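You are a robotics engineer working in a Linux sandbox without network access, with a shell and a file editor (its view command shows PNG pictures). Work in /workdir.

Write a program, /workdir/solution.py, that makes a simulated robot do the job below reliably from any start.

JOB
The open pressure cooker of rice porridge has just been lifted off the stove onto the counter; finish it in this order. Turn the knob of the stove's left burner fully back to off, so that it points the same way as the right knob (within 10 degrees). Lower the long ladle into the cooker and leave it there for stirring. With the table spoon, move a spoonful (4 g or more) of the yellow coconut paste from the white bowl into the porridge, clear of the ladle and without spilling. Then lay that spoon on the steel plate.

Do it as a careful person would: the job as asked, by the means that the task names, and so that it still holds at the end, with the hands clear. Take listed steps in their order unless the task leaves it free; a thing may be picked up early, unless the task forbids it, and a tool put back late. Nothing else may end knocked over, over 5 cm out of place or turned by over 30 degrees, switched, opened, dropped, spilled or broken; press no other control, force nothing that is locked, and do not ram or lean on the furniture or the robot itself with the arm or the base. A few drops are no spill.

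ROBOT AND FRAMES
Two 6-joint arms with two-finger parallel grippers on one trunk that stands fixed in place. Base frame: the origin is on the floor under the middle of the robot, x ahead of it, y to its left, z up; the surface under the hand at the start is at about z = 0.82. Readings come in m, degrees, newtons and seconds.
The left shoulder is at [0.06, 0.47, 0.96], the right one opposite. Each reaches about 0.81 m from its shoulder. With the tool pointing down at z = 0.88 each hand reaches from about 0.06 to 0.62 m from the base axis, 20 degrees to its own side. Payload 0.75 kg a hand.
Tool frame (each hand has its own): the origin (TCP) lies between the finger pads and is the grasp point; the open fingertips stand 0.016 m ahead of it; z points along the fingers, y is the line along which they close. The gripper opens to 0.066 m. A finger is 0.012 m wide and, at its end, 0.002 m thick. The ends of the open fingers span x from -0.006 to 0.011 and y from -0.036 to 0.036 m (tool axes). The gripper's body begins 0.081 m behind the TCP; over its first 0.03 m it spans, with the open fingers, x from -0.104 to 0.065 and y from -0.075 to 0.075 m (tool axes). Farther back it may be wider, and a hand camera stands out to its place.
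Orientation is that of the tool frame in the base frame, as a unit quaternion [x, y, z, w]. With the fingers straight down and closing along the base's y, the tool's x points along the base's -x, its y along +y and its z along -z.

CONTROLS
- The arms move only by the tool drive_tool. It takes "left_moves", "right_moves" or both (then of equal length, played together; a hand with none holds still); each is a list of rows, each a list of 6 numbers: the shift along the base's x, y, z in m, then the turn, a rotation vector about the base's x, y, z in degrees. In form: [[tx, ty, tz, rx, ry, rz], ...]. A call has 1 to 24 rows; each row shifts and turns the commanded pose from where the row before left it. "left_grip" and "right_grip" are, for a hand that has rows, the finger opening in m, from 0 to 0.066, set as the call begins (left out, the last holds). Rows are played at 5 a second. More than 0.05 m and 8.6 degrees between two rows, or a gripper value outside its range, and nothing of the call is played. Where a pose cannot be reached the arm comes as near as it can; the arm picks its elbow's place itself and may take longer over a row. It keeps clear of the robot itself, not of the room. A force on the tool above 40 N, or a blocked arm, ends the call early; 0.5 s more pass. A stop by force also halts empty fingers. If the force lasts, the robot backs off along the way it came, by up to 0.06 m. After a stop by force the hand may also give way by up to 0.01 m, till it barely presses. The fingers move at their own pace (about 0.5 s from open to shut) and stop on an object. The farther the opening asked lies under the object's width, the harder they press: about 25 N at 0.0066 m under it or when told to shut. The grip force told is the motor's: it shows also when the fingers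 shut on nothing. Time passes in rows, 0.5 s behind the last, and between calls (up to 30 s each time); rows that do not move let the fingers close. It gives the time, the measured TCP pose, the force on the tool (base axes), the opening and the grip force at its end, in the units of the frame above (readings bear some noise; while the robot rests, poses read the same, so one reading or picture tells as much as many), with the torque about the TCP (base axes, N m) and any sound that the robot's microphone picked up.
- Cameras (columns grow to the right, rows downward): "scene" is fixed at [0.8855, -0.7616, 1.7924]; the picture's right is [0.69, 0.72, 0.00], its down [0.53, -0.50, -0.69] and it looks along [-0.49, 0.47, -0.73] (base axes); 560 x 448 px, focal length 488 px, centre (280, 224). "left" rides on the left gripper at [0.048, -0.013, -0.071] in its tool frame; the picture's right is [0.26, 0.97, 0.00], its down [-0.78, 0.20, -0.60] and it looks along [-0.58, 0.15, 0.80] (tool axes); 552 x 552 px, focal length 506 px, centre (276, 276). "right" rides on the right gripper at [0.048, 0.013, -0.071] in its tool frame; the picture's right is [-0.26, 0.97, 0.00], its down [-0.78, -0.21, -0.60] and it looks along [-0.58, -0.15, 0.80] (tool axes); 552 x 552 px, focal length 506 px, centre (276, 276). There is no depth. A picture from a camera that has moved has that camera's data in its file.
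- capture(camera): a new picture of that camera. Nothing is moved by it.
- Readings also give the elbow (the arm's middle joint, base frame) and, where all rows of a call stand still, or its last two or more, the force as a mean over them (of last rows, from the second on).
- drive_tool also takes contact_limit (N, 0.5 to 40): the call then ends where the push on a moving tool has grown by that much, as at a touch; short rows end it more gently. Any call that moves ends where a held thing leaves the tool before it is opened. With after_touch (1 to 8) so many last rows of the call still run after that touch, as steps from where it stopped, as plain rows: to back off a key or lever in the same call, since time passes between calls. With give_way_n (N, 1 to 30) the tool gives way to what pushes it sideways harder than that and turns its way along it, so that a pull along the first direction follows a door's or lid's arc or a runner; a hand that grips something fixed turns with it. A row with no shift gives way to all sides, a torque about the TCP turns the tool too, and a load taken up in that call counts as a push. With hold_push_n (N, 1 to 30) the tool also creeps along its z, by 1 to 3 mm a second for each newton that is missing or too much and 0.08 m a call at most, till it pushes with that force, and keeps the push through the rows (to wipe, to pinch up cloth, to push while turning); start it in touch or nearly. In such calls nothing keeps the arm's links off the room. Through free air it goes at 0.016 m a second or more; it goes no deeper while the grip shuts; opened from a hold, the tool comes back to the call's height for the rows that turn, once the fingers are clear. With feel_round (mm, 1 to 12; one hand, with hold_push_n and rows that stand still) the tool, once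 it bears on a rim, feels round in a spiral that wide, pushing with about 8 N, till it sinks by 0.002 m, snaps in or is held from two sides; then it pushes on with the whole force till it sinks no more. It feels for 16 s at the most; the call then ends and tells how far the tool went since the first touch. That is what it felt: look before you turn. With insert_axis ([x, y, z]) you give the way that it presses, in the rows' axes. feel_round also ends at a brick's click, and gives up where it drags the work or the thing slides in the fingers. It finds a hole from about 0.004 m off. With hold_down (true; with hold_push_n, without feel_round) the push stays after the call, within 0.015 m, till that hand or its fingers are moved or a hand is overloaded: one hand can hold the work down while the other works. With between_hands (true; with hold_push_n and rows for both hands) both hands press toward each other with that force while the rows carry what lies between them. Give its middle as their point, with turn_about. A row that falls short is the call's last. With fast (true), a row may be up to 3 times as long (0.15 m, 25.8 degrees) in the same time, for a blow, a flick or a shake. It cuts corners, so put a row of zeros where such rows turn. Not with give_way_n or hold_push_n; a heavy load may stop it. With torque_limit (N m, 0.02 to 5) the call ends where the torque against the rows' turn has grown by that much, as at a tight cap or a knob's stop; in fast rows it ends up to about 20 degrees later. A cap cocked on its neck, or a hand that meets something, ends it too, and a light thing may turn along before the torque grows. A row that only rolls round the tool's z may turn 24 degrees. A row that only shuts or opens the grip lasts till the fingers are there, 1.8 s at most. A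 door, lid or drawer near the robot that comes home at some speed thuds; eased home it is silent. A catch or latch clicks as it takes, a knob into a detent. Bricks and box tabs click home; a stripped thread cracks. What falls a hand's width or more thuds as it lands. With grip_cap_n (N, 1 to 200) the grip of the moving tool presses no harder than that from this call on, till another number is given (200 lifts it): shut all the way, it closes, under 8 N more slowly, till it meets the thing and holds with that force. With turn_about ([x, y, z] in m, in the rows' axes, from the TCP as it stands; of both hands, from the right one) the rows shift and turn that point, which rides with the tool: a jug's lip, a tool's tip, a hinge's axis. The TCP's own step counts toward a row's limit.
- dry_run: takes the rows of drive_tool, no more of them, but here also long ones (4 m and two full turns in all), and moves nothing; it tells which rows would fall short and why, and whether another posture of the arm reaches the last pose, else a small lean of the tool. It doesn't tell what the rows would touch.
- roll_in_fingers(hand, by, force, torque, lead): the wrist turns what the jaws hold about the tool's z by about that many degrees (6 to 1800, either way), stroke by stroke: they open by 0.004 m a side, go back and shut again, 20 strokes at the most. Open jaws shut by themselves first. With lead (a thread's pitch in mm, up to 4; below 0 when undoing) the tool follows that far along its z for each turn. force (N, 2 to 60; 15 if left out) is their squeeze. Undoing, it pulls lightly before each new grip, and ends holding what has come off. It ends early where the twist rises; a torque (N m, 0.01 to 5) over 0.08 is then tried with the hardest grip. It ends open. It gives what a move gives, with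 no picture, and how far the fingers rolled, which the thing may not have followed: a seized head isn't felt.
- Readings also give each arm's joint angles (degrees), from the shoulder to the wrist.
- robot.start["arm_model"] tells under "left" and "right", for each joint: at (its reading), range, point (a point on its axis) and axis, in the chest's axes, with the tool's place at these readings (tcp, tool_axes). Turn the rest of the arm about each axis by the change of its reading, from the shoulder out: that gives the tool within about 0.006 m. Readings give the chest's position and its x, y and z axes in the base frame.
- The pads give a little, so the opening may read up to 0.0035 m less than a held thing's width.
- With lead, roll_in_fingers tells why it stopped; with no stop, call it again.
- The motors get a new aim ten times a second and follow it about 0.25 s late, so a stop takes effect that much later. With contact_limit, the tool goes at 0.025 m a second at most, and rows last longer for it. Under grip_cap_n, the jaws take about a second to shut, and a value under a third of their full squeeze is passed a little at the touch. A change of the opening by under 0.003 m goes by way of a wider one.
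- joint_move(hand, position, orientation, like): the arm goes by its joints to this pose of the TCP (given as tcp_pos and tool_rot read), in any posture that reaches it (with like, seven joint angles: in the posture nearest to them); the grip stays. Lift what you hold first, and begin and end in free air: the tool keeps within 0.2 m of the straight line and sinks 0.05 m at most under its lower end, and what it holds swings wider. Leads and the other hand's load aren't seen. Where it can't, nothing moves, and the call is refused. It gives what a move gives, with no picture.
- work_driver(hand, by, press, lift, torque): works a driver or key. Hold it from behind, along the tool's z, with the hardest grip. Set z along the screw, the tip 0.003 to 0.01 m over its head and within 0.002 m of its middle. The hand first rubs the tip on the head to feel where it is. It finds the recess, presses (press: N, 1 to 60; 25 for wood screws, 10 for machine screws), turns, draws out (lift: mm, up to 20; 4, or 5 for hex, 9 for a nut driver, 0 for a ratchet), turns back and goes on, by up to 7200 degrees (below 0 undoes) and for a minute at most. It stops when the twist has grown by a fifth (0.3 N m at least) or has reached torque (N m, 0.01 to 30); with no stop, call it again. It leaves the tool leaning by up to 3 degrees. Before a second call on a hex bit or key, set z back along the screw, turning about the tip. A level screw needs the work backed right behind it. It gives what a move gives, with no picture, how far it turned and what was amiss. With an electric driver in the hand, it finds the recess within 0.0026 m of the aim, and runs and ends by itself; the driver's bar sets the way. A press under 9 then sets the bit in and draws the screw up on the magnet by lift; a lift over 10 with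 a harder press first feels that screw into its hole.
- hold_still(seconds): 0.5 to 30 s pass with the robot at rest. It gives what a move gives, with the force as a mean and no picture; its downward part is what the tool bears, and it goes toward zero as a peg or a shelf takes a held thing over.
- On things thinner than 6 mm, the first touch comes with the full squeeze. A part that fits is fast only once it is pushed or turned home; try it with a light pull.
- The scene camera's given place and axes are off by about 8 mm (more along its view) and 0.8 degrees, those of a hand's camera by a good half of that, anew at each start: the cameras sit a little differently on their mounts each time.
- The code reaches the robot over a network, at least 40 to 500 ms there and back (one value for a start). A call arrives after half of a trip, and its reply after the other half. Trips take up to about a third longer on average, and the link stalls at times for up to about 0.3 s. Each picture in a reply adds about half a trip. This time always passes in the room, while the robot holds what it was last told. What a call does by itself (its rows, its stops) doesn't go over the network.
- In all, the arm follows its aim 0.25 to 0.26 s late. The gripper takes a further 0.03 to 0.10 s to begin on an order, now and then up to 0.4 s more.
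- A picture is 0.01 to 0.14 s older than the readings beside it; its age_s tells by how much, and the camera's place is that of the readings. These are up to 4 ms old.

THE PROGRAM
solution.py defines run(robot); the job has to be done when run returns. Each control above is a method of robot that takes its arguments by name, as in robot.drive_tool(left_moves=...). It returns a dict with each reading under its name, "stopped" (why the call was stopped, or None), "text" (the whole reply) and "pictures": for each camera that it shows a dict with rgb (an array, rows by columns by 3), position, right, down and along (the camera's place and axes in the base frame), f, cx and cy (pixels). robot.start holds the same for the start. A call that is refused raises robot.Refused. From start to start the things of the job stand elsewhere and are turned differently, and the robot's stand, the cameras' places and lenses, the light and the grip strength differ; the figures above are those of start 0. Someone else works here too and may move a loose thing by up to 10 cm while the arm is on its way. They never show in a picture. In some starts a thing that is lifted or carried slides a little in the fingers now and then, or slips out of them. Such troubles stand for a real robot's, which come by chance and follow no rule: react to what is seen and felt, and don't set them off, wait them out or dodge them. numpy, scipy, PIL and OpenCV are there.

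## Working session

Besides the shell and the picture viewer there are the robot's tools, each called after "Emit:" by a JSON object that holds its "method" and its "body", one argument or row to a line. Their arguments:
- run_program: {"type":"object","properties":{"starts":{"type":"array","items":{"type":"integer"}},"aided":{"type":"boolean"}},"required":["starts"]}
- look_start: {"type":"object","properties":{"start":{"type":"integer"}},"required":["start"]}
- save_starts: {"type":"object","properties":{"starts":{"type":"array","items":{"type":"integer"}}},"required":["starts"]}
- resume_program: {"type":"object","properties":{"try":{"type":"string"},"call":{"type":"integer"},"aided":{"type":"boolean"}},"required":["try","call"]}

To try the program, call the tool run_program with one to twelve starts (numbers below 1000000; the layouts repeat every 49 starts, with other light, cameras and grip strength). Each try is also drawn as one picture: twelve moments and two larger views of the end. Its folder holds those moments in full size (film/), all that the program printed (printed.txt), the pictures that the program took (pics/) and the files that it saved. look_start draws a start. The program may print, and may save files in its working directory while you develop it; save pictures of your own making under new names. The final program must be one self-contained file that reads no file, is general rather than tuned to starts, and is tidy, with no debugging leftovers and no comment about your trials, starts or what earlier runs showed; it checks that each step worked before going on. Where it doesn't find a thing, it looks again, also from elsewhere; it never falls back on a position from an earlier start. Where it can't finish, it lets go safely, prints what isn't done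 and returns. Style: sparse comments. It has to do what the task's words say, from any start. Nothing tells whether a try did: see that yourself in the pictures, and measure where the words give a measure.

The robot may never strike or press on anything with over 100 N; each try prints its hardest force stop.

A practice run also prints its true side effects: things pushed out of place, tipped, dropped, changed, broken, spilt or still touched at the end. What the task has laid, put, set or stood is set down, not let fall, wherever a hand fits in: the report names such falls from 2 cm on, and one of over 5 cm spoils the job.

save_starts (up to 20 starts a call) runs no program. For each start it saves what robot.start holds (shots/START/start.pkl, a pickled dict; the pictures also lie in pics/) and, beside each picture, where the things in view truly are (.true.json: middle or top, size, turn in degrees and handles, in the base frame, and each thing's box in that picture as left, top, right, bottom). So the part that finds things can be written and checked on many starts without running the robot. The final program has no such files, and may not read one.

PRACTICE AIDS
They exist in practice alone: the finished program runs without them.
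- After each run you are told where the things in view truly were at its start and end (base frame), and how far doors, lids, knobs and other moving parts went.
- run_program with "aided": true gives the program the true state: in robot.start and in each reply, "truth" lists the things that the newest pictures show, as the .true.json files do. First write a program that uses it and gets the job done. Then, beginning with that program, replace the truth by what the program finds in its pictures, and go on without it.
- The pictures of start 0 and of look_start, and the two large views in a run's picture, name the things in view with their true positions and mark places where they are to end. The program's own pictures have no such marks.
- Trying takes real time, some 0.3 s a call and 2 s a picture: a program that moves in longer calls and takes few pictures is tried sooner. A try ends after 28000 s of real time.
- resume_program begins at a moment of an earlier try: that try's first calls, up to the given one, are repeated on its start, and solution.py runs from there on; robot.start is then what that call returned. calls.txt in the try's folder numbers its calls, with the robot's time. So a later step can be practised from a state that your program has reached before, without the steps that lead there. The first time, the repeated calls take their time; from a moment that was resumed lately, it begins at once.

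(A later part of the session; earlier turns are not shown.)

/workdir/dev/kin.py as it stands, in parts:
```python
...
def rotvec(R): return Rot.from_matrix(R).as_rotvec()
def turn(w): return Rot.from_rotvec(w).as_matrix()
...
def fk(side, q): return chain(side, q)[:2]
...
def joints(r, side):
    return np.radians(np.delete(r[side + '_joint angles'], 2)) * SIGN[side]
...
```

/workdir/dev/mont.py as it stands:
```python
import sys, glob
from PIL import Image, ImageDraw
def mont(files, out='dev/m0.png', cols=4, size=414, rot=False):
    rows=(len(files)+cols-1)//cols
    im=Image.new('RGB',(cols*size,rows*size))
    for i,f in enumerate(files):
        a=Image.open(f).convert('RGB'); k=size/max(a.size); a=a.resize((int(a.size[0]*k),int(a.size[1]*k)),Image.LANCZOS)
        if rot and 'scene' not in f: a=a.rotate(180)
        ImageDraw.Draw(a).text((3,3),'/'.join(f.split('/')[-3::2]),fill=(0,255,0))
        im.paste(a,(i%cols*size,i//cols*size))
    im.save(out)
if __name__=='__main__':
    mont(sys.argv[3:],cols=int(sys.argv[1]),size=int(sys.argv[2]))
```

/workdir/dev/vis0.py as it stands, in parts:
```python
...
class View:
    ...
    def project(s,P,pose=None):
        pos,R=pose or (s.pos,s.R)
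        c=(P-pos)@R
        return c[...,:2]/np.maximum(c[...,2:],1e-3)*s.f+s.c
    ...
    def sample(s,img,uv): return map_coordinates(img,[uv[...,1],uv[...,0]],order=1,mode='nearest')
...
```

View /workdir/dev/m0.png

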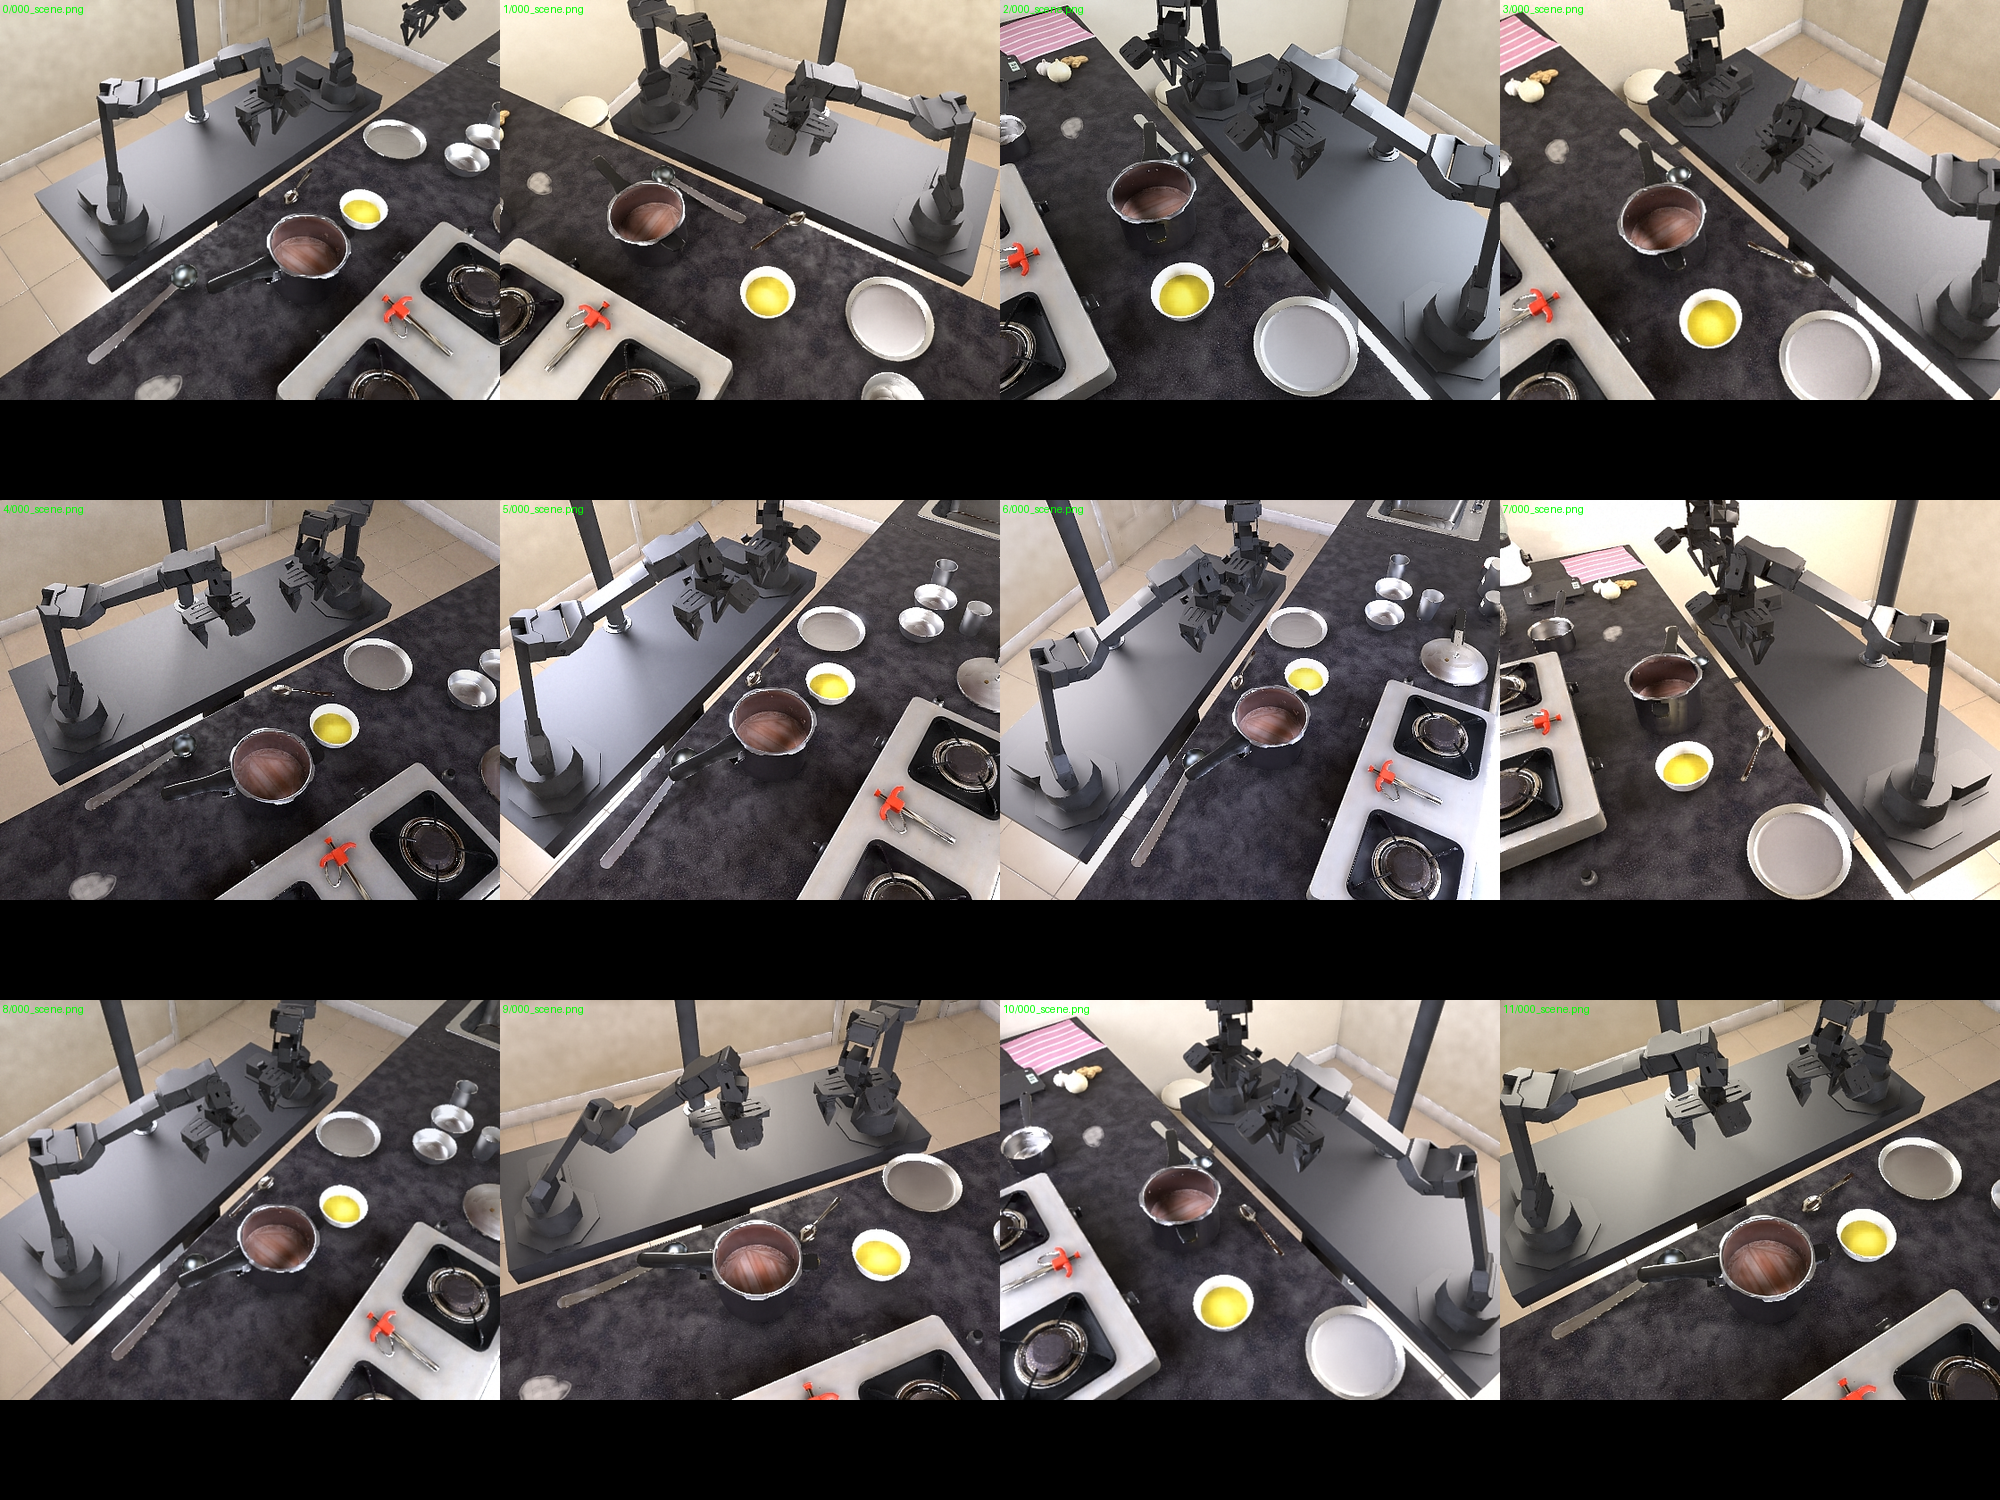

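```bash
cd /workdir; for f in e3 e4 e5 e6 e7; do echo "### $f"; cat dev/$f.py; done; cat dev/a3.py; cat dev/a4.py; cat dev/a5.py
```

```text
### e3
def run(robot):
    L = Arm(robot, 'left', [0.1,-0.6,0.41,0.05,0.05,-4.62]); Rt = Arm(robot, 'right'); A = (L, Rt)
    sp = thing(robot.start, 'spoon'); bowl = np.array(thing(robot.start, 'white bowl of coconut paste')['centre'])
    yaw = sp['yaw']; s = rz(np.radians(yaw))[:,0]; G = 48
    g = np.array(sp['centre']) - s*0.045; R = frame(yaw, G); up = np.array([0,0,1.0])
    Rt.swing(*look_pose('right', np.array([0.24,-0.16,1.06]), [0.37,0.13,0.84]))
    g[2] = 0.90
    L.swing(g+up*0.08, R, grip=0.035); L.line((g, R)); L.show('above')
    g[2] = 0.86
    L.line((g, R)); L.settle(g, R); L.show('low'); pic(robot,'left',A)
    L.line((g-up*0.008, R), step=0.004); L.show('pre')
    L.line((g-up*0.035, R), step=0.003, contact_limit=6); L.show('touch'); pic(robot,'left',A)
    L.line((L.p+up*0.002, R)); L.show('eased')
    L.still(3, grip=0.0); L.show('shut'); pic(robot,'left',A); tell(pic(robot,'right',A), 'spoon')
    L.line((L.p+up*0.11, R)); L.show('lifted'); pic(robot,'left',A); tell(pic(robot,'right',A), 'spoon')
### e4
def run(robot):
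    L = Arm(robot, 'left', [0.1,-0.6,0.41,0.05,0.05,-4.62]); Rt = Arm(robot, 'right'); A = (L, Rt)
    bowl = np.array([0.47,0.13,0.85]); G = 48.7; up = np.array([0,0,1.0])
    S0 = rz(np.radians(-86)); c = np.array([0.264,0.116,0.933]) + S0[:,0]*0.064
    rel_R = S0.T @ L.R; rel_p = S0.T @ (L.p - c)
    def hand(c, yaw, dip, roll=0):
        S = rz(np.radians(yaw)) @ ry(np.radians(dip)) @ rx(np.radians(roll)); return np.array(c) + S @ rel_p, S @ rel_R
    def rep(tag):
        L.show(tag); r = pic(robot,'right',A); tell(r, 'spoon', 'white bowl of coconut paste'); S = L.R @ rel_R.T; print('      bowl of spoon', (L.p - S@rel_p).round(4), 'dip', np.degrees(-np.arcsin(S[2,0])).round(1), 'roll', np.degrees(np.arctan2(S[2,1],S[2,2])).round(1))
    Rt.swing(*look_pose('right', np.array([0.30,-0.06,1.06]), [0.47,0.13,0.87]))
    Y = -40; s = rz(np.radians(Y))[:,0]; b = bowl*[1,1,0]
    L.swing(*hand(b+up*0.94, Y, 10)); L.line(hand(b+up*0.90, Y, 38)); L.settle(*hand(b+up*0.90, Y, 38)); rep('over')
    L.line(hand(b-s*0.005+up*0.848, Y, 38), step=0.008); rep('in')
    L.line(hand(b+s*0.010+up*0.844, Y, 27), step=0.004, ang=3); rep('fwd')
    L.line(hand(b+s*0.010+up*0.865, Y, 14), hand(b+s*0.005+up*0.90, Y, 0), step=0.006, ang=3); rep('out')
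    L.line(hand(b+up*0.93, Y, 0), step=0.01); rep('up'); pic(robot,'left',A); pic(robot,'scene',A)
    print([t['name'] for t in L.reply['truth']])
### e5
def run(robot):
    L = Arm(robot, 'left', [0.1,-0.6,0.41,0.05,0.05,-4.62]); Rt = Arm(robot, 'right'); A = (L, Rt)
    up = np.array([0,0,1.0])
    S0 = rz(np.radians(-41))@ry(np.radians(-6)); c = np.array([0.416, 0.173, 0.929]) + S0[:,0]*0.064
    rel_R = S0.T @ L.R; rel_p = S0.T @ (L.p - c)
    def hand(c, yaw, dip, roll=0):
        S = rz(np.radians(yaw)) @ ry(np.radians(dip)) @ rx(np.radians(roll)); return np.array(c) + S @ rel_p, S @ rel_R
    def rep(tag):
        L.show(tag); r = pic(robot,'right',A); S = L.R @ rel_R.T; print('      bowl of spoon', (L.p - S@rel_p).round(4), 'dip', np.degrees(-np.arcsin(S[2,0])).round(1), 'roll', np.degrees(np.arctan2(S[2,1],S[2,2])).round(1))
    Rt.swing(*look_pose('right', np.array([0.36,-0.24,1.14]), [0.43,-0.10,0.94]))
    Y = -57
    L.line(hand([0.46,0.12,1.0], -45, 0), hand([0.42,-0.09,1.0], Y, 0), step=0.015); rep('over')
    for roll in (30,45,60,75,90,105,120):
        L.line(hand([0.42,-0.09,0.995], Y, 0, roll), ang=4, wait=4); rep(f'roll{roll}')
    robot.hold_still(seconds=5); rep('later')
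### e6
def run(robot):
    L = Arm(robot, 'left', [0.1,-0.6,0.41,0.05,0.05,-4.62]); A = (L,)
    L.swing(np.array([0.35,0.36,0.97]), frame(0,118)); L.line((np.array([0.35,0.36,0.865]), frame(0,118)))
    for g in (0.066,0.045,0.025,0.01,0.0):
        L.still(4, grip=g); L.show('g'); pic(robot,'left',A)
    L.line((np.array([0.35,0.36,0.97]), frame(0,110)))
    K = np.array([0.675,0.02,0.873])+[0.002,0,0.007]; R = frame(-28,38)
    def at(x,y,z): return K+np.array([x,y,z])*1e-3 - R@[0.002,0,0.016], R
    def rep(tag):
        L.show(tag); print('    tip', ((L.p+L.R@[0.002,0,0.016]-K)*1e3).round(1), 'knob', thing(L.reply,'left burner knob')['now'])
    L.swing(*at(-70,20,70)); robot.hold_still(seconds=20)
    L.line(at(-19,-11,25)); rep('pre'); L.settle(*at(-18,-11,20)); rep('pre'); pic(robot,'left',A)
    for z in (10,0,-8,-16):
        L.line(at(-18,-11,z), step=0.004); rep('down'); pic(robot,'left',A)
    L.line(at(-45,-5,0), at(-40,22,16)); rep('out'); L.line(at(-18,22,12)); L.settle(*at(-18,22,12)); rep('in'); pic(robot,'left',A)
    for y in (12,6,0,-4):
        L.line(at(-18,y,12), step=0.004); rep('side')
    pic(robot,'left',A)
    L.line(at(-22,14,14), at(-70,30,50), grip=0.0); rep('end'); L.still(3,grip=0.066); pic(robot,'left',A)
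### e7
def run(robot):
    out = []
    for side, poses in (('left', [([0.40,0.25,1.05],frame(-30,80)), ([0.58,0.10,1.0],frame(-30,40))]), ('right', [([0.3,-0.45,1.0],frame(10,80))])):
        L = Arm(robot, side)
        for p, R in poses:
            r = robot.joint_move(hand=side, position=p, orientation=[float(v) for v in Rot.from_matrix(R).as_quat()]); L.read(r)
            print(side, 'joint_move err', ((L.rp-p)*1e3).round(1), np.degrees(rotvec(L.rR@R.T)).round(2), L.force, r['t'], [l for l in r['text'].split('\n') if not l.startswith(('left','right','t:','chest'))])
            q0 = ik(side, np.array(p), R, L.q); qc = q0.copy()
            for k, amp in enumerate([3,-1,-0.5,-0.5,-0.5,-0.5,-3,0.5,0.5,0.5,0.5,1,2,0]):
                d = np.radians(amp)*np.array([1,-1,1,1,-1,1])
                n = int(max(1, abs(amp)//1)); rows = []
                for i in range(n):
                    a, b = fk(side, qc), fk(side, qc+d/n); qc = qc+d/n
                    rows.append([float(v) for v in np.r_[b[0]-a[0], np.degrees(rotvec(b[1]@a[1].T))]])
                r = robot.drive_tool(**{side+'_moves': rows}); L.read(r)
                q = ik(side, L.rp, L.rR, L.q)
                out.append((side, q0, amp, qc.copy(), q, L.force, r[side+'_wrist_torque']))
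    pickle.dump(out, open('log.pkl','wb'))
from vis0 import *
import pickle,sys
np.set_printoptions(precision=1,suppress=True,linewidth=170)
M=fmask('left'); out={}
for run in ('005_start2','005_start4','005_start5'):
    L=pickle.load(open(f'../runs/{run}/log.pkl','rb')); out[run]=[]
    for e in L:
        if e['kind']!='pic': continue
        v=View(e['r']['pictures']['left']); T={t['name']:t for t in e['r']['truth'] if 'centre' in t}
        P1,D1=circle(T['steel plate']['centre'],0.104,0.84); P2,D2=circle(T['white bowl of coconut paste']['centre'],0.066,0.879)
        P=np.r_[P1,P2];D=np.r_[D1,D2]
        pose=lambda x:(v.pos+x[:3]*1e-3,turn(np.radians(x[3:]))@v.R)
        def geo(x):
            uv=v.project(P,pose(x)); t=v.project(P+np.cross([0,0,1],D)*1e-3,pose(x))-uv; n=np.c_[t[:,1],-t[:,0]]; n/=np.linalg.norm(n,axis=1,keepdims=True)
            n*=np.sign(((v.project(P+D*1e-3,pose(x))-uv)*n).sum(1))[:,None]
            ok=(uv>3).all(1)&(uv<548).all(1)&(v.sample(M,uv)<0.1)
            return uv,n,ok
        g3=cv2.GaussianBlur(v.g,(0,0),3); best=(-1,0)
        for a in np.arange(-5,5.1,0.75):
          for b in np.arange(-5,5.1,0.75):
            for c in (-3,0,3):
              x=np.r_[0,0,0,v.R@[a,b,c]]; uv,n,ok=geo(x)
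              sc=(np.clip(v.sample(g3,uv-4*n)-v.sample(g3,uv+4*n),-40,40)*ok).sum()
              if sc>best[0]: best=(sc,x)
        x=best[1]
        for w in (14,10,6,4,3):
            uv,n,ok=geo(x); s=np.arange(-w,w+.1,0.25); S=uv[:,None]+n[:,None]*s[None,:,None]
            d=v.sample(v.g,S-n[:,None])-v.sample(v.g,S+n[:,None]); k=d.argmax(1); ok&=d.max(1)>25
            tgt=uv+n*s[k][:,None]
            f=least_squares(lambda x:np.r_[((v.project(P,pose(x))-tgt)*n).sum(1)[ok],x[:3]*0.05,x[3:]*0.1],x,loss='cauchy',f_scale=0.7); x=f.x
        r=f.fun[:-6]; pos,R=pose(x)
        lr=e['last']; tp=np.array(lr['left_tcp_pos']); tR=Rot.from_quat(lr['left_tool_rot']).as_matrix()
        tcp=pos+R@v.R.T@(tp-v.pos)
        q=ik('left',tp,tR,joints(lr,'left'))
        good=ok[:120].sum()>25 and ok[120:].sum()>35 and np.median(abs(r))<0.6
        if good:
            out[run].append((q,v.pos,v.R,pos,R,tp,tR))
            print(run,np.degrees(q).round(0),'cam',x[:3],'tcp',(tcp-tp)*1e3,'rot',x[3:],'tool',tR.T@x[3:],ok[:120].sum(),ok[120:].sum(),np.median(abs(r)).round(2))
pickle.dump(out,open('poses.pkl','wb'))
from kin import *
import pickle
from scipy.optimize import least_squares
np.set_printoptions(precision=2,suppress=True,linewidth=170)
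exec(open('a1.py').read().split("a='left'")[0])
D=pickle.load(open('poses.pkl','rb'))
for run,d in D.items():
  for mode in (0,1):
    def res(x):
        o=[]
        for q,cp,cR,pos,R,tp,tR in d:
            g=grav('left',q)
            dq=np.radians(x[:6]+mode*(x[12:18]*g+x[18:24]*np.tanh(g/0.05)))
            p1,R1=fk('left',q+dq); p0,R0=fk('left',q)
            lp=R0.T@(cp-p0)+x[6:9]*1e-3; lR=turn(np.radians(x[9:12]))@R0.T@cR
            P=p1+R1@lp; RR=R1@lR
            # error of points 0.33 m ahead of the camera
            for v in ([0,0,0.33],[.1,0,.33],[-.1,0,.33],[0,.1,.33],[0,-.1,.33]):
                o+=list((P+RR@v-pos-R@v)*1e3/2)
            o+=list((P-pos)*1e3/4)
        return np.r_[o,x[:6]*0.5,x[6:9]/3,x[9:12]/0.4,x[12:]*0.5]
    f=least_squares(res,np.zeros(24),loss='soft_l1'); r=f.fun[:-24].reshape(-1,6,3)
    print(run,len(d),'dq',f.x[:6],'mount',f.x[6:12],f.x[12:] if mode else '','res mm',np.median(np.linalg.norm(r[:,0],axis=1))*2,np.median(np.linalg.norm(r[:,5],axis=1))*4,'raw',np.median(np.linalg.norm(res(np.zeros(24))[:-24].reshape(-1,6,3)[:,0],axis=1))*2)
from vis0 import *
import pickle
np.set_printoptions(precision=1,suppress=True,linewidth=170)
L=pickle.load(open('../runs/009_start5/log.pkl','rb'))
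cal=np.array([0.1,-0.6,0.41,0.05,0.05,-4.62,-8.32,0.93,-2.99,-0.4,0.64,-0.08])
V=[]
for e in L:
    v=View(e['r']['pictures']['left']); q=e['arms']['left'][0]; p0,R0=fk('left',q); p1,R1=fk('left',q+np.radians(cal[:6]))
    v.pos,v.R=p1+R1@(R0.T@(v.pos-p0)+cal[6:9]*1e-3),R1@turn(np.radians(cal[9:]))@R0.T@v.R; V.append(v)
obs=[dict(mi=(308,34),mo=(392,29),off=(321,265),hi=(482,132),ho=(631,125)),
dict(mi=(1127,95),mo=(1242,95),off=(1140,372),hi=(1350,207),ho=(1548,212)),
dict(mi=(379,802),mo=(501,825),off=(306,1036),hi=(526,891),low=(375,676)),
dict(mi=(1160,792),mo=(1265,786),off=(1232,1072),hi=(1462,875))]
def pts(x):
    return {k:np.array([0.675,0.02,0.873])+np.array(p)*1e-3 for k,p in dict(mi=(x[0],x[1],0),mo=(x[0],x[2],0),off=(0,0,x[3]),hi=(0,x[4],0),ho=(0,x[5],0),low=(0,0,-x[3])).items()}
def pose(x,i):
    y=x[6:12]+x[12+6*i:18+6*i]; K=np.array([0.675,0.02,0.873]); T=turn(np.radians(y[3:]))
    return K+T@(V[i].pos-K)+y[:3]*1e-3,T@V[i].R
def res(x):
    o=[];P=pts(x)
    for i,ob in enumerate(obs):
        for k,uv in ob.items():
            o+=list(V[i].project(P[k],pose(x,i))-[100+(uv[0]-i%2*800)/2-0.5,60+(uv[1]-i//2*600)/2-.5])
    return np.r_[o,x[6:12]*0.1,x[12:]*np.tile([1,1,1,2,2,2],4)]
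f=least_squares(res,np.r_[-24,5,15,24,25,45,np.zeros(30)]); x=f.x; print(x[:6],x[6:12],x[12:],f.fun[:38])
out=np.zeros((1200,1600,3),np.uint8)
for i,v in enumerate(V):
    a=cv2.resize(((v.rgb[60:360,100:500]/255)**0.55*255).astype(np.uint8),None,fx=2,fy=2,interpolation=cv2.INTER_CUBIC)
    def draw(P,c): cv2.polylines(a,[np.int32(((v.project(np.array([0.675,0.02,0.873])+np.array(P)*1e-3,pose(x,i))-[100,60]+0.5)*2))],True,c,1)
    t=np.linspace(0,6.283,50)
    draw(np.c_[0*t-1,19*np.cos(t),19*np.sin(t)],(0,255,0)); draw(np.c_[0*t-11,17.5*np.cos(t),17.5*np.sin(t)],(255,0,0))
    for d in (-11,x[0]): draw([[d,-18,-4.5],[d,18,-4.5],[d,18,4.5],[d,-18,4.5]],(0,255,255))
    for z in (-29,29): draw([[0,-40,z],[0,60,z]],(255,0,255))
    out[i//2*600:i//2*600+600,i%2*800:i%2*800+800]=a
cv2.imwrite('m0.png',cv2.resize(out[...,::-1],None,fx=.75,fy=.75,interpolation=cv2.INTER_AREA))
```

```bash
cd /workdir; python3 dev/mont.py 4 480 $(for i in 0 1 2 13; do echo shots/$i/pics/000_left.png shots/$i/pics/000_right.png; done); ls runs/*/pics | head -120
```

```text
runs/003_start2/pics:
000_left.json
000_left.png
000_right.json
000_right.png
000_scene.json
000_scene.png
006_left.json
006_left.png
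015_scene.json
015_scene.png

runs/004_start2/pics:
000_left.json
000_left.png
000_right.json
000_right.png
000_scene.json
000_scene.png
002_left.json
002_left.png
005_left.json
005_left.png
007_left.json
007_left.png
011_left.json
011_left.png
013_left.json
013_left.png
015_left.json
015_left.png
018_left.json
018_left.png
020_left.json
020_left.png
023_left.json
023_left.png
027_right.json
027_right.png
029_right.json
029_right.png
033_right.json
033_right.png
037_right.json
037_right.png
040_right.json
040_right.png

runs/005_start2/pics:
000_left.json
000_left.png
000_right.json
000_right.png
000_scene.json
000_scene.png
006_left.json
006_left.png
009_left.json
009_left.png
012_left.json
012_left.png
015_left.json
015_left.png
018_left.json
018_left.png
022_left.json
022_left.png
026_left.json
026_left.png
028_left.json
028_left.png
031_left.json
031_left.png
034_left.json
034_left.png
038_left.json
038_left.png
040_left.json
040_left.png
044_left.json
044_left.png
047_left.json
047_left.png
050_left.json
050_left.png
055_left.json
055_left.png
057_left.json
057_left.png
060_left.json
060_left.png
063_left.json
063_left.png
066_left.json
066_left.png
070_left.json
070_left.png
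074_left.json
074_left.png

runs/005_start4/pics:
000_left.json
000_left.png
000_right.json
000_right.png
000_scene.json
000_scene.png
006_left.json
006_left.png
008_left.json
008_left.png
011_left.json
011_left.png
015_left.json
015_left.png
017_left.json
017_left.png
021_left.json
021_left.png
025_left.json
```

View /workdir/dev/m0.png

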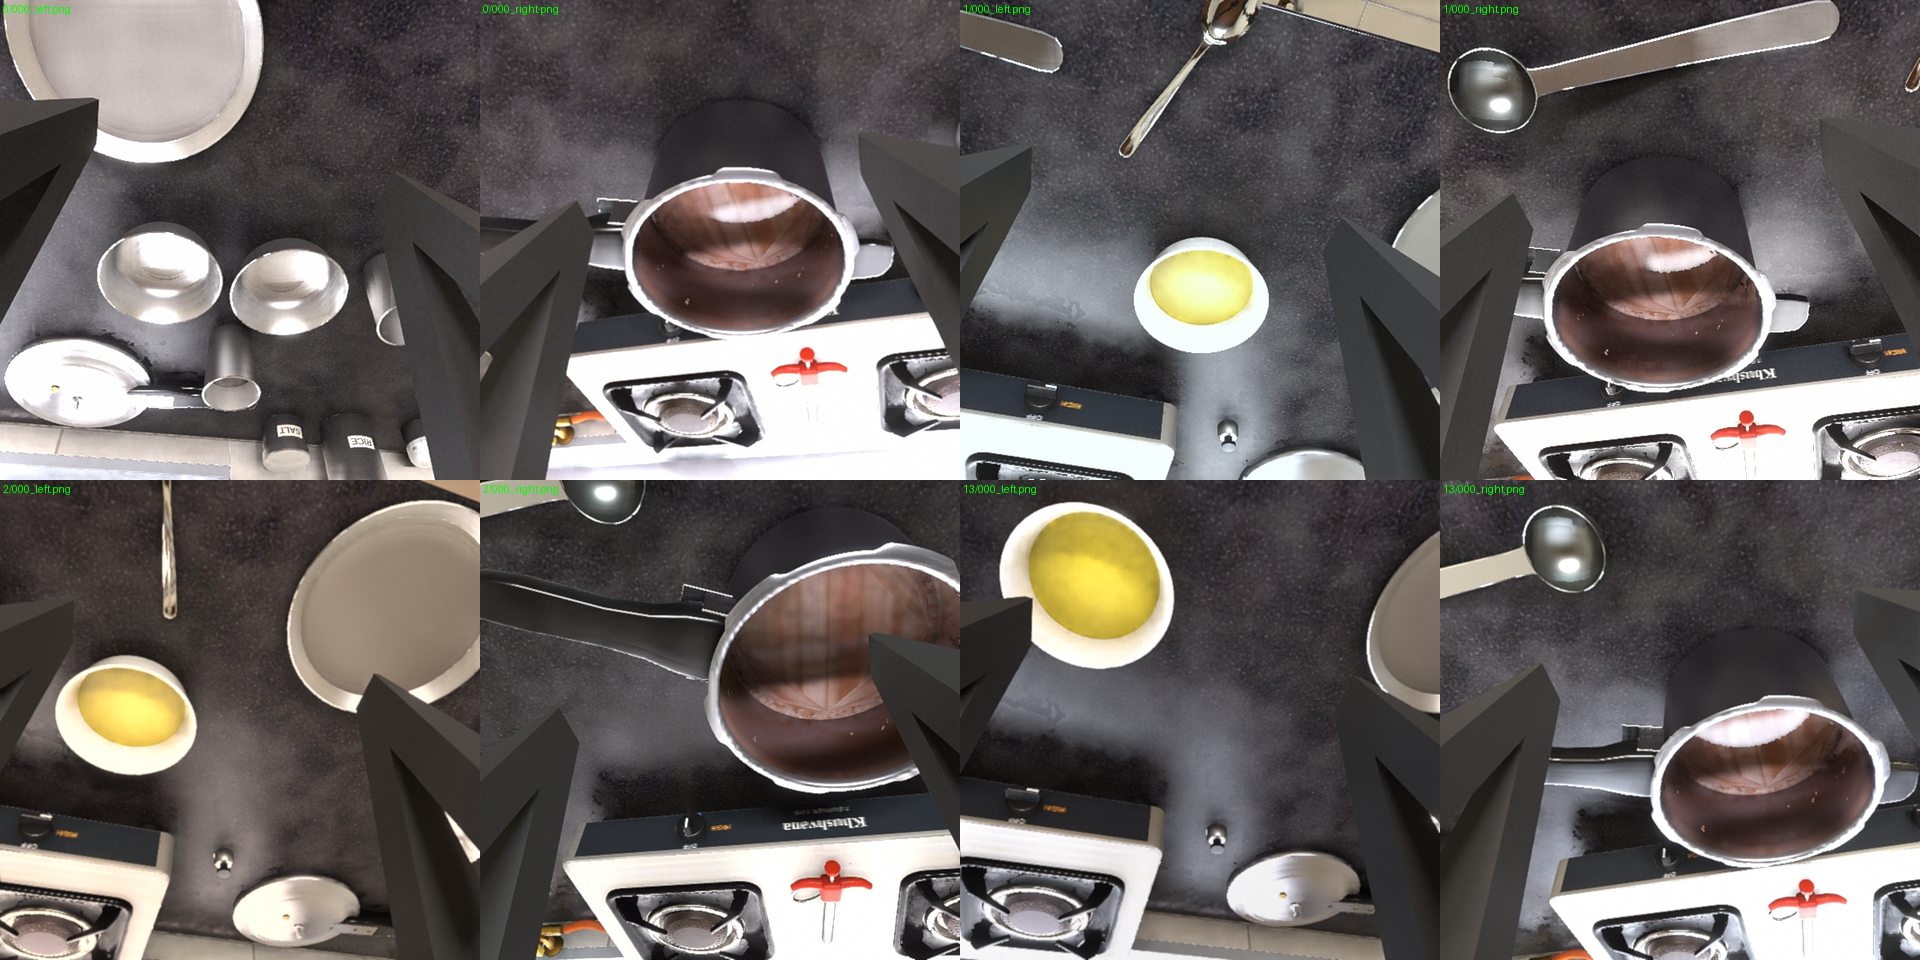

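```bash
cd /workdir; ls runs/010_start5/pics runs/009_start5/pics | grep png | tr '\n' ' '; python3 - <<'E'
import pickle,numpy as np,cv2
L=pickle.load(open('runs/010_start5/log.pkl','rb'))
print(len(L),[round(e['arms']['left'][3],4) for e in L])
ims=[(255*(e['r']['pictures']['left']['rgb']/255.)**0.6).astype(np.uint8) for e in L]
sel=[0,1,2,4,5,7,10,12]
out=np.vstack([np.hstack([ims[i] for i in sel[:4]]),np.hstack([ims[i] for i in sel[4:]])])
cv2.imwrite('dev/m0.png',cv2.resize(out[...,::-1],None,fx=0.9,fy=0.9,interpolation=cv2.INTER_AREA))
E
```

```text
000_left.png 000_right.png 000_scene.png 003_left.png 006_left.png 008_left.png 010_left.png 000_left.png 000_right.png 000_scene.png 005_left.png 007_left.png 009_left.png 012_left.png 014_left.png 022_left.png 024_left.png 026_left.png 029_left.png 031_left.png 037_left.png 042_left.png 046_left.png 13 [0.0661, 0.0448, 0.0251, 0.0099, 0.0, 0.0, 0.0, 0.0, 0.0, 0.0, 0.0, 0.0, 0.0661]
```

View /workdir/dev/m0.png

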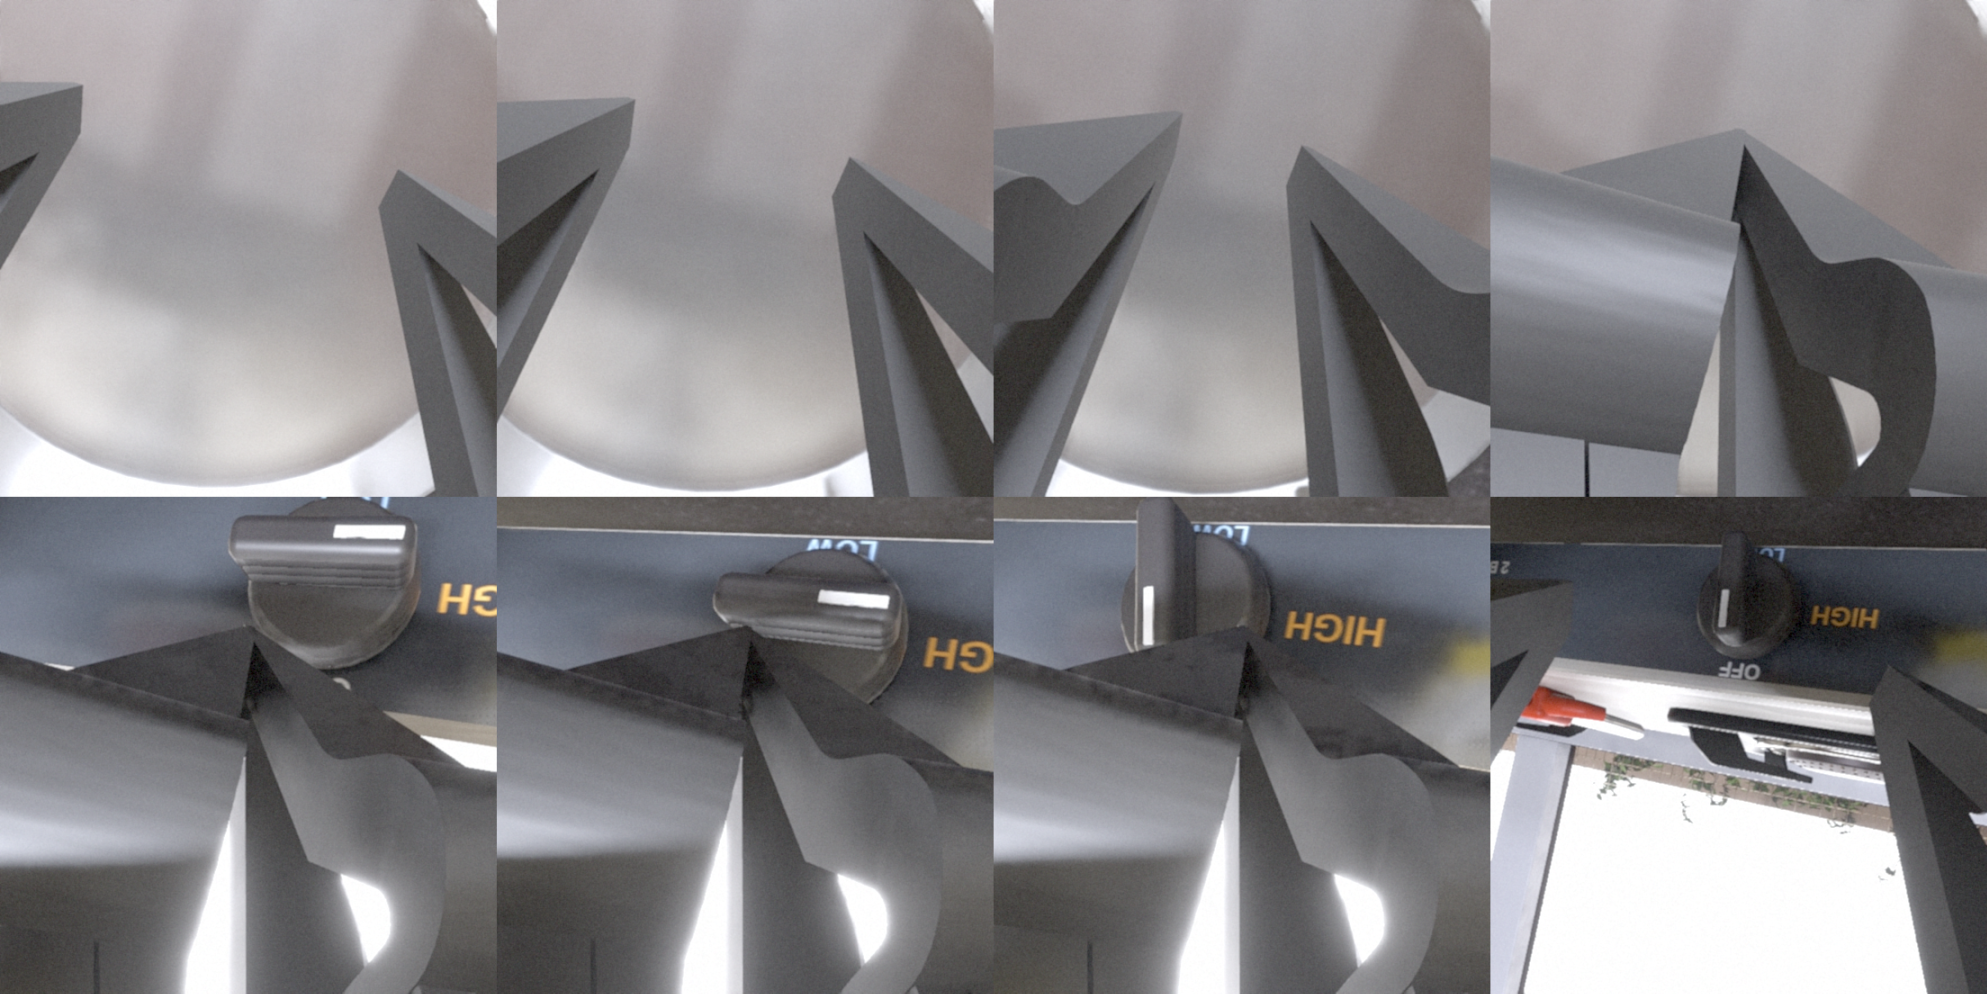

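```bash
cd /workdir/dev; cat > b1.py <<'E'
from vis0 import *
import pickle
np.set_printoptions(precision=2,suppress=True,linewidth=170)
L=pickle.load(open('../runs/010_start5/log.pkl','rb'))
st=pickle.load(open('../shots/0/start.pkl','rb'))
for s in ('left','right'):
    v=View(st['pictures'][s]); R=Rot.from_quat(st[s+'_tool_rot']).as_matrix(); print(s,(R.T@(v.pos-st[s+'_tcp_pos']))*1e3,(R.T@v.R).T.round(4).tolist())
v=View(L[0]['r']['pictures']['left']); q=L[0]['arms']['left'][0]
st5=pickle.load(open('../shots/5/start.pkl','rb')); v5=View(st5['pictures']['left']); R=Rot.from_quat(st5['left_tool_rot']).as_matrix()
cp,cR=R.T@(v5.pos-st5['left_tcp_pos']),R.T@v5.R
def edges(x,gap):
    out=[]
    for s in (-1,1):
        g=gap*500
        a=np.array([x[0],s*(g+x[1]),x[2]]); b=np.array([x[3],s*(g+x[4]),x[5]])
        c=np.array([x[6],s*(g+x[7]),-20]); d=np.array([x[8],s*(g+x[9]),-35])
        out+=[(c,a),(a,b),(b,d)]
    return np.array(out)*1e-3
def pts(x,gap):
    E=edges(x,gap); t=np.linspace(0.06,0.94,30)[None,:,None]
    return (E[:,:1]*(1-t)+E[:,1:]*t).reshape(-1,3),np.repeat(E[:,1]-E[:,0],30,0)
pose=lambda x:(cp+x[10:13]*1e-3,turn(np.radians(x[13:16]))@cR)
obs=[[(82,86),(80,133),(0,83),(0,252),(399,170),(380,207),(497,217),(437,497)],
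[(634,99),(631,147),(497,103),(497,400),(850,157),(833,197),(993,232),(875,497)],
[(1182,112),(1178,145),(994,129),(1046,497),(1303,146),(1287,186),(1490,247),(1309,497)]]
gaps=[0.0661,0.0448,0.0251]
def res0(x):
    o=[]
    for i,(ob,g) in enumerate(zip(obs,gaps)):
        ob=np.array(ob)/0.9-[552*i,0]-0.5; E=v.project(edges(x,g),pose(x))
        for k in (0,1):
            e=E[3*k:3*k+3]; u=ob[4*k:4*k+4]
            o+=list(e[1,0]-u[0])+list((e[1,1]-u[1])*0.5)
            for ee,uu in ((e[0],u[2]),(e[2],u[3])):
                d=ee[1]-ee[0]; d/=np.linalg.norm(d); o.append(d[0]*(uu-ee[0])[1]-d[1]*(uu-ee[0])[0])
    return np.r_[o,prior(x)]
prior=lambda x:np.r_[(x[2]-16)*10,(x[5]-16)*1,(x[0]+x[3])*10,x[4]*0.3,x[9]*0.3,x[13:]*1.0,(x[6]+x[8]*0.7)*0.05]
f=least_squares(res0,np.r_[6,0,16,-6,0,16,15,15,-25,0,np.zeros(6)]); x=f.x; print(x,np.abs(f.fun).max())
V=[View(L[i]['r']['pictures']['left']) for i in range(3)]
for w in (4,2):
    T=[]
    for vv,g in zip(V,gaps):
        P,D=pts(x,g); uv=v.project(P,pose(x)); t=v.project(P+D*0.01,pose(x))-uv; n=np.c_[t[:,1],-t[:,0]]; n/=np.linalg.norm(n,axis=1,keepdims=True)
        s=np.arange(-w,w+.1,0.1); S=uv[:,None]+n[:,None]*s[None,:,None]
        d=abs(vv.sample(vv.g,S-n[:,None])-vv.sample(vv.g,S+n[:,None])); ok=(uv>5).all(1)&(uv<547).all(1)&(d.max(1)>10)
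        T.append((uv+n*s[d.argmax(1)][:,None],n,ok))
    f=least_squares(lambda x:np.r_[np.concatenate([((v.project(pts(x,g)[0],pose(x))-t)*n).sum(1)[ok] for g,(t,n,ok) in zip(gaps,T)]),prior(x)],x,loss='cauchy'); x=f.x; print(x,np.median(abs(f.fun)),np.percentile(abs(f.fun),95))
E
python3 b1.py
```

```text
left [ 47.05 -12.16 -71.14] [[0.2544, 0.9671, 0.0013], [-0.7763, 0.205, -0.5961], [-0.5768, 0.1507, 0.8029]]
right [ 47.9   12.87 -70.99] [[-0.2572, 0.9663, 0.0012], [-0.7766, -0.206, -0.5953], [-0.575, -0.154, 0.8035]]
[  4.53   0.05  16.    -4.53   0.1   15.83  13.31  12.71 -20.66   4.23  -8.34   3.74  -0.89   0.28   0.01  -0.85] 5.4262178429888905
[  4.89   0.09  16.    -4.89  -0.24  14.97  11.17  19.06 -22.48   4.76  -8.32   2.14  -1.56  -0.42   0.05  -1.34] 0.3581055086329583 1.3440504105676305
[  5.15   0.04  16.    -5.15  -0.17  15.37  11.42  18.64 -23.22   4.97  -8.23   2.48  -1.42  -0.35   0.06  -0.99] 0.3638550613015903 0.8892390170506567
```

```bash
cd /workdir/dev; cat > b2.py <<'E'
from vis0 import *
import pickle,time
np.set_printoptions(precision=2,suppress=True,linewidth=170)
S=[pickle.load(open(f'../shots/{i}/start.pkl','rb')) for i in range(40)]
for s in ('left','right'):
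    A=[];B=[];C=[];D=[]
    for st in S:
        v=View(st['pictures'][s]); R=Rot.from_quat(st[s+'_tool_rot']).as_matrix(); A.append(R.T@(v.pos-st[s+'_tcp_pos'])*1e3); B.append(Rot.from_matrix(R.T@v.R).as_rotvec())
        p,Rq=fk(s,joints(st,s)); C.append(np.r_[(p-st[s+'_tcp_pos'])*1e3,np.degrees(rotvec(Rq@R.T))]); D.append(np.r_[Rq.T@(v.pos-p)*1e3,np.degrees(Rot.from_matrix(Rq.T@v.R).as_rotvec())])
    print(s,np.mean(A,0),np.std(A,0),np.degrees(np.mean(B,0)),np.degrees(np.std(B,0))); print('   fk-read',np.mean(C,0),np.std(C,0),'cam in fk',np.mean(D,0),np.std(D,0))
print(S[0]['arm_model']['left'])
L=pickle.load(open('../runs/005_start2/log.pkl','rb')); A=[]
for e in L:
    if e['kind']!='pic': continue
    v=View(e['r']['pictures']['left']); lr=e['last']; R=Rot.from_quat(lr['left_tool_rot']).as_matrix(); p,Rq=fk('left',joints(lr,'left'))
    A.append(np.r_[R.T@(v.pos-lr['left_tcp_pos'])*1e3,np.degrees(Rot.from_matrix(R.T@v.R).as_rotvec()),(p-lr['left_tcp_pos'])*1e3,np.degrees(rotvec(Rq@R.T))])
print(np.mean(A,0),np.std(A,0))
E
python3 b2.py
```

```text
left [ 47.88 -12.58 -70.99] [0.71 0.84 0.19] [-31.19 -23.97  72.45] [0.08 0.07 0.06]
   fk-read [-0.06 -0.01  0.04  0.02  0.02 -0.04] [0.22 0.18 0.23 0.05 0.06 0.06] cam in fk [ 47.85 -12.58 -70.93 -31.19 -23.99  72.41] [0.75 0.78 0.24 0.07 0.07 0.07]
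right [ 48.06  12.76 -70.81] [0.19 0.16 0.22] [-25.67 -33.4  100.81] [0.08 0.08 0.06]
   fk-read [-0.01  0.03 -0.07 -0.03  0.03  0.05] [0.25 0.2  0.26 0.06 0.06 0.06] cam in fk [ 48.07  12.74 -70.86 -25.71 -33.41 100.86] [0.27 0.18 0.33 0.08 0.07 0.06]
{'at': [0.12, -19.28, 0.0, 90.75, -0.1, 108.9, 0.1], 'range': [[-175.0, 175.0], [-104.0, 70.0], [0.0, 0.0], [2.0, 178.0], [-175.0, 175.0], [-105.0, 126.0], [-175.0, 175.0]], 'point': [[0.06, 0.47, -0.0481], [0.06, 0.47, 0.0], [0.06, 0.47, 0.0], [0.0172, 0.4701, 0.3028], [0.2068, 0.4697, 0.3664], [0.3016, 0.4695, 0.3982], [0.3009, 0.4697, 0.2934]], 'axis': [[0.0, 0.0, -1.0], [0.0021, 1.0, 0.0], [0.0, 0.0, 0.0], [0.0021, 1.0, 0.0], [-0.9482, 0.002, -0.3178], [0.0016, 1.0, 0.0017], [0.0064, -0.0017, 1.0]], 'slides': [False, False, False, False, False, False, False], 'tcp': [0.3004, 0.4698, 0.1984], 'tool_axes': [[-1.0, -0.001, 0.0056], [-0.001, 1.0, 0.0017], [-0.0056, 0.0017, -1.0]]}
[ 48.82 -12.33 -71.   -31.15 -23.95  72.51   0.06   0.08  -0.01   0.02   0.02  -0.05] [0.81 0.96 0.45 0.08 0.09 0.12 0.2  0.23 0.26 0.06 0.07 0.07]
```

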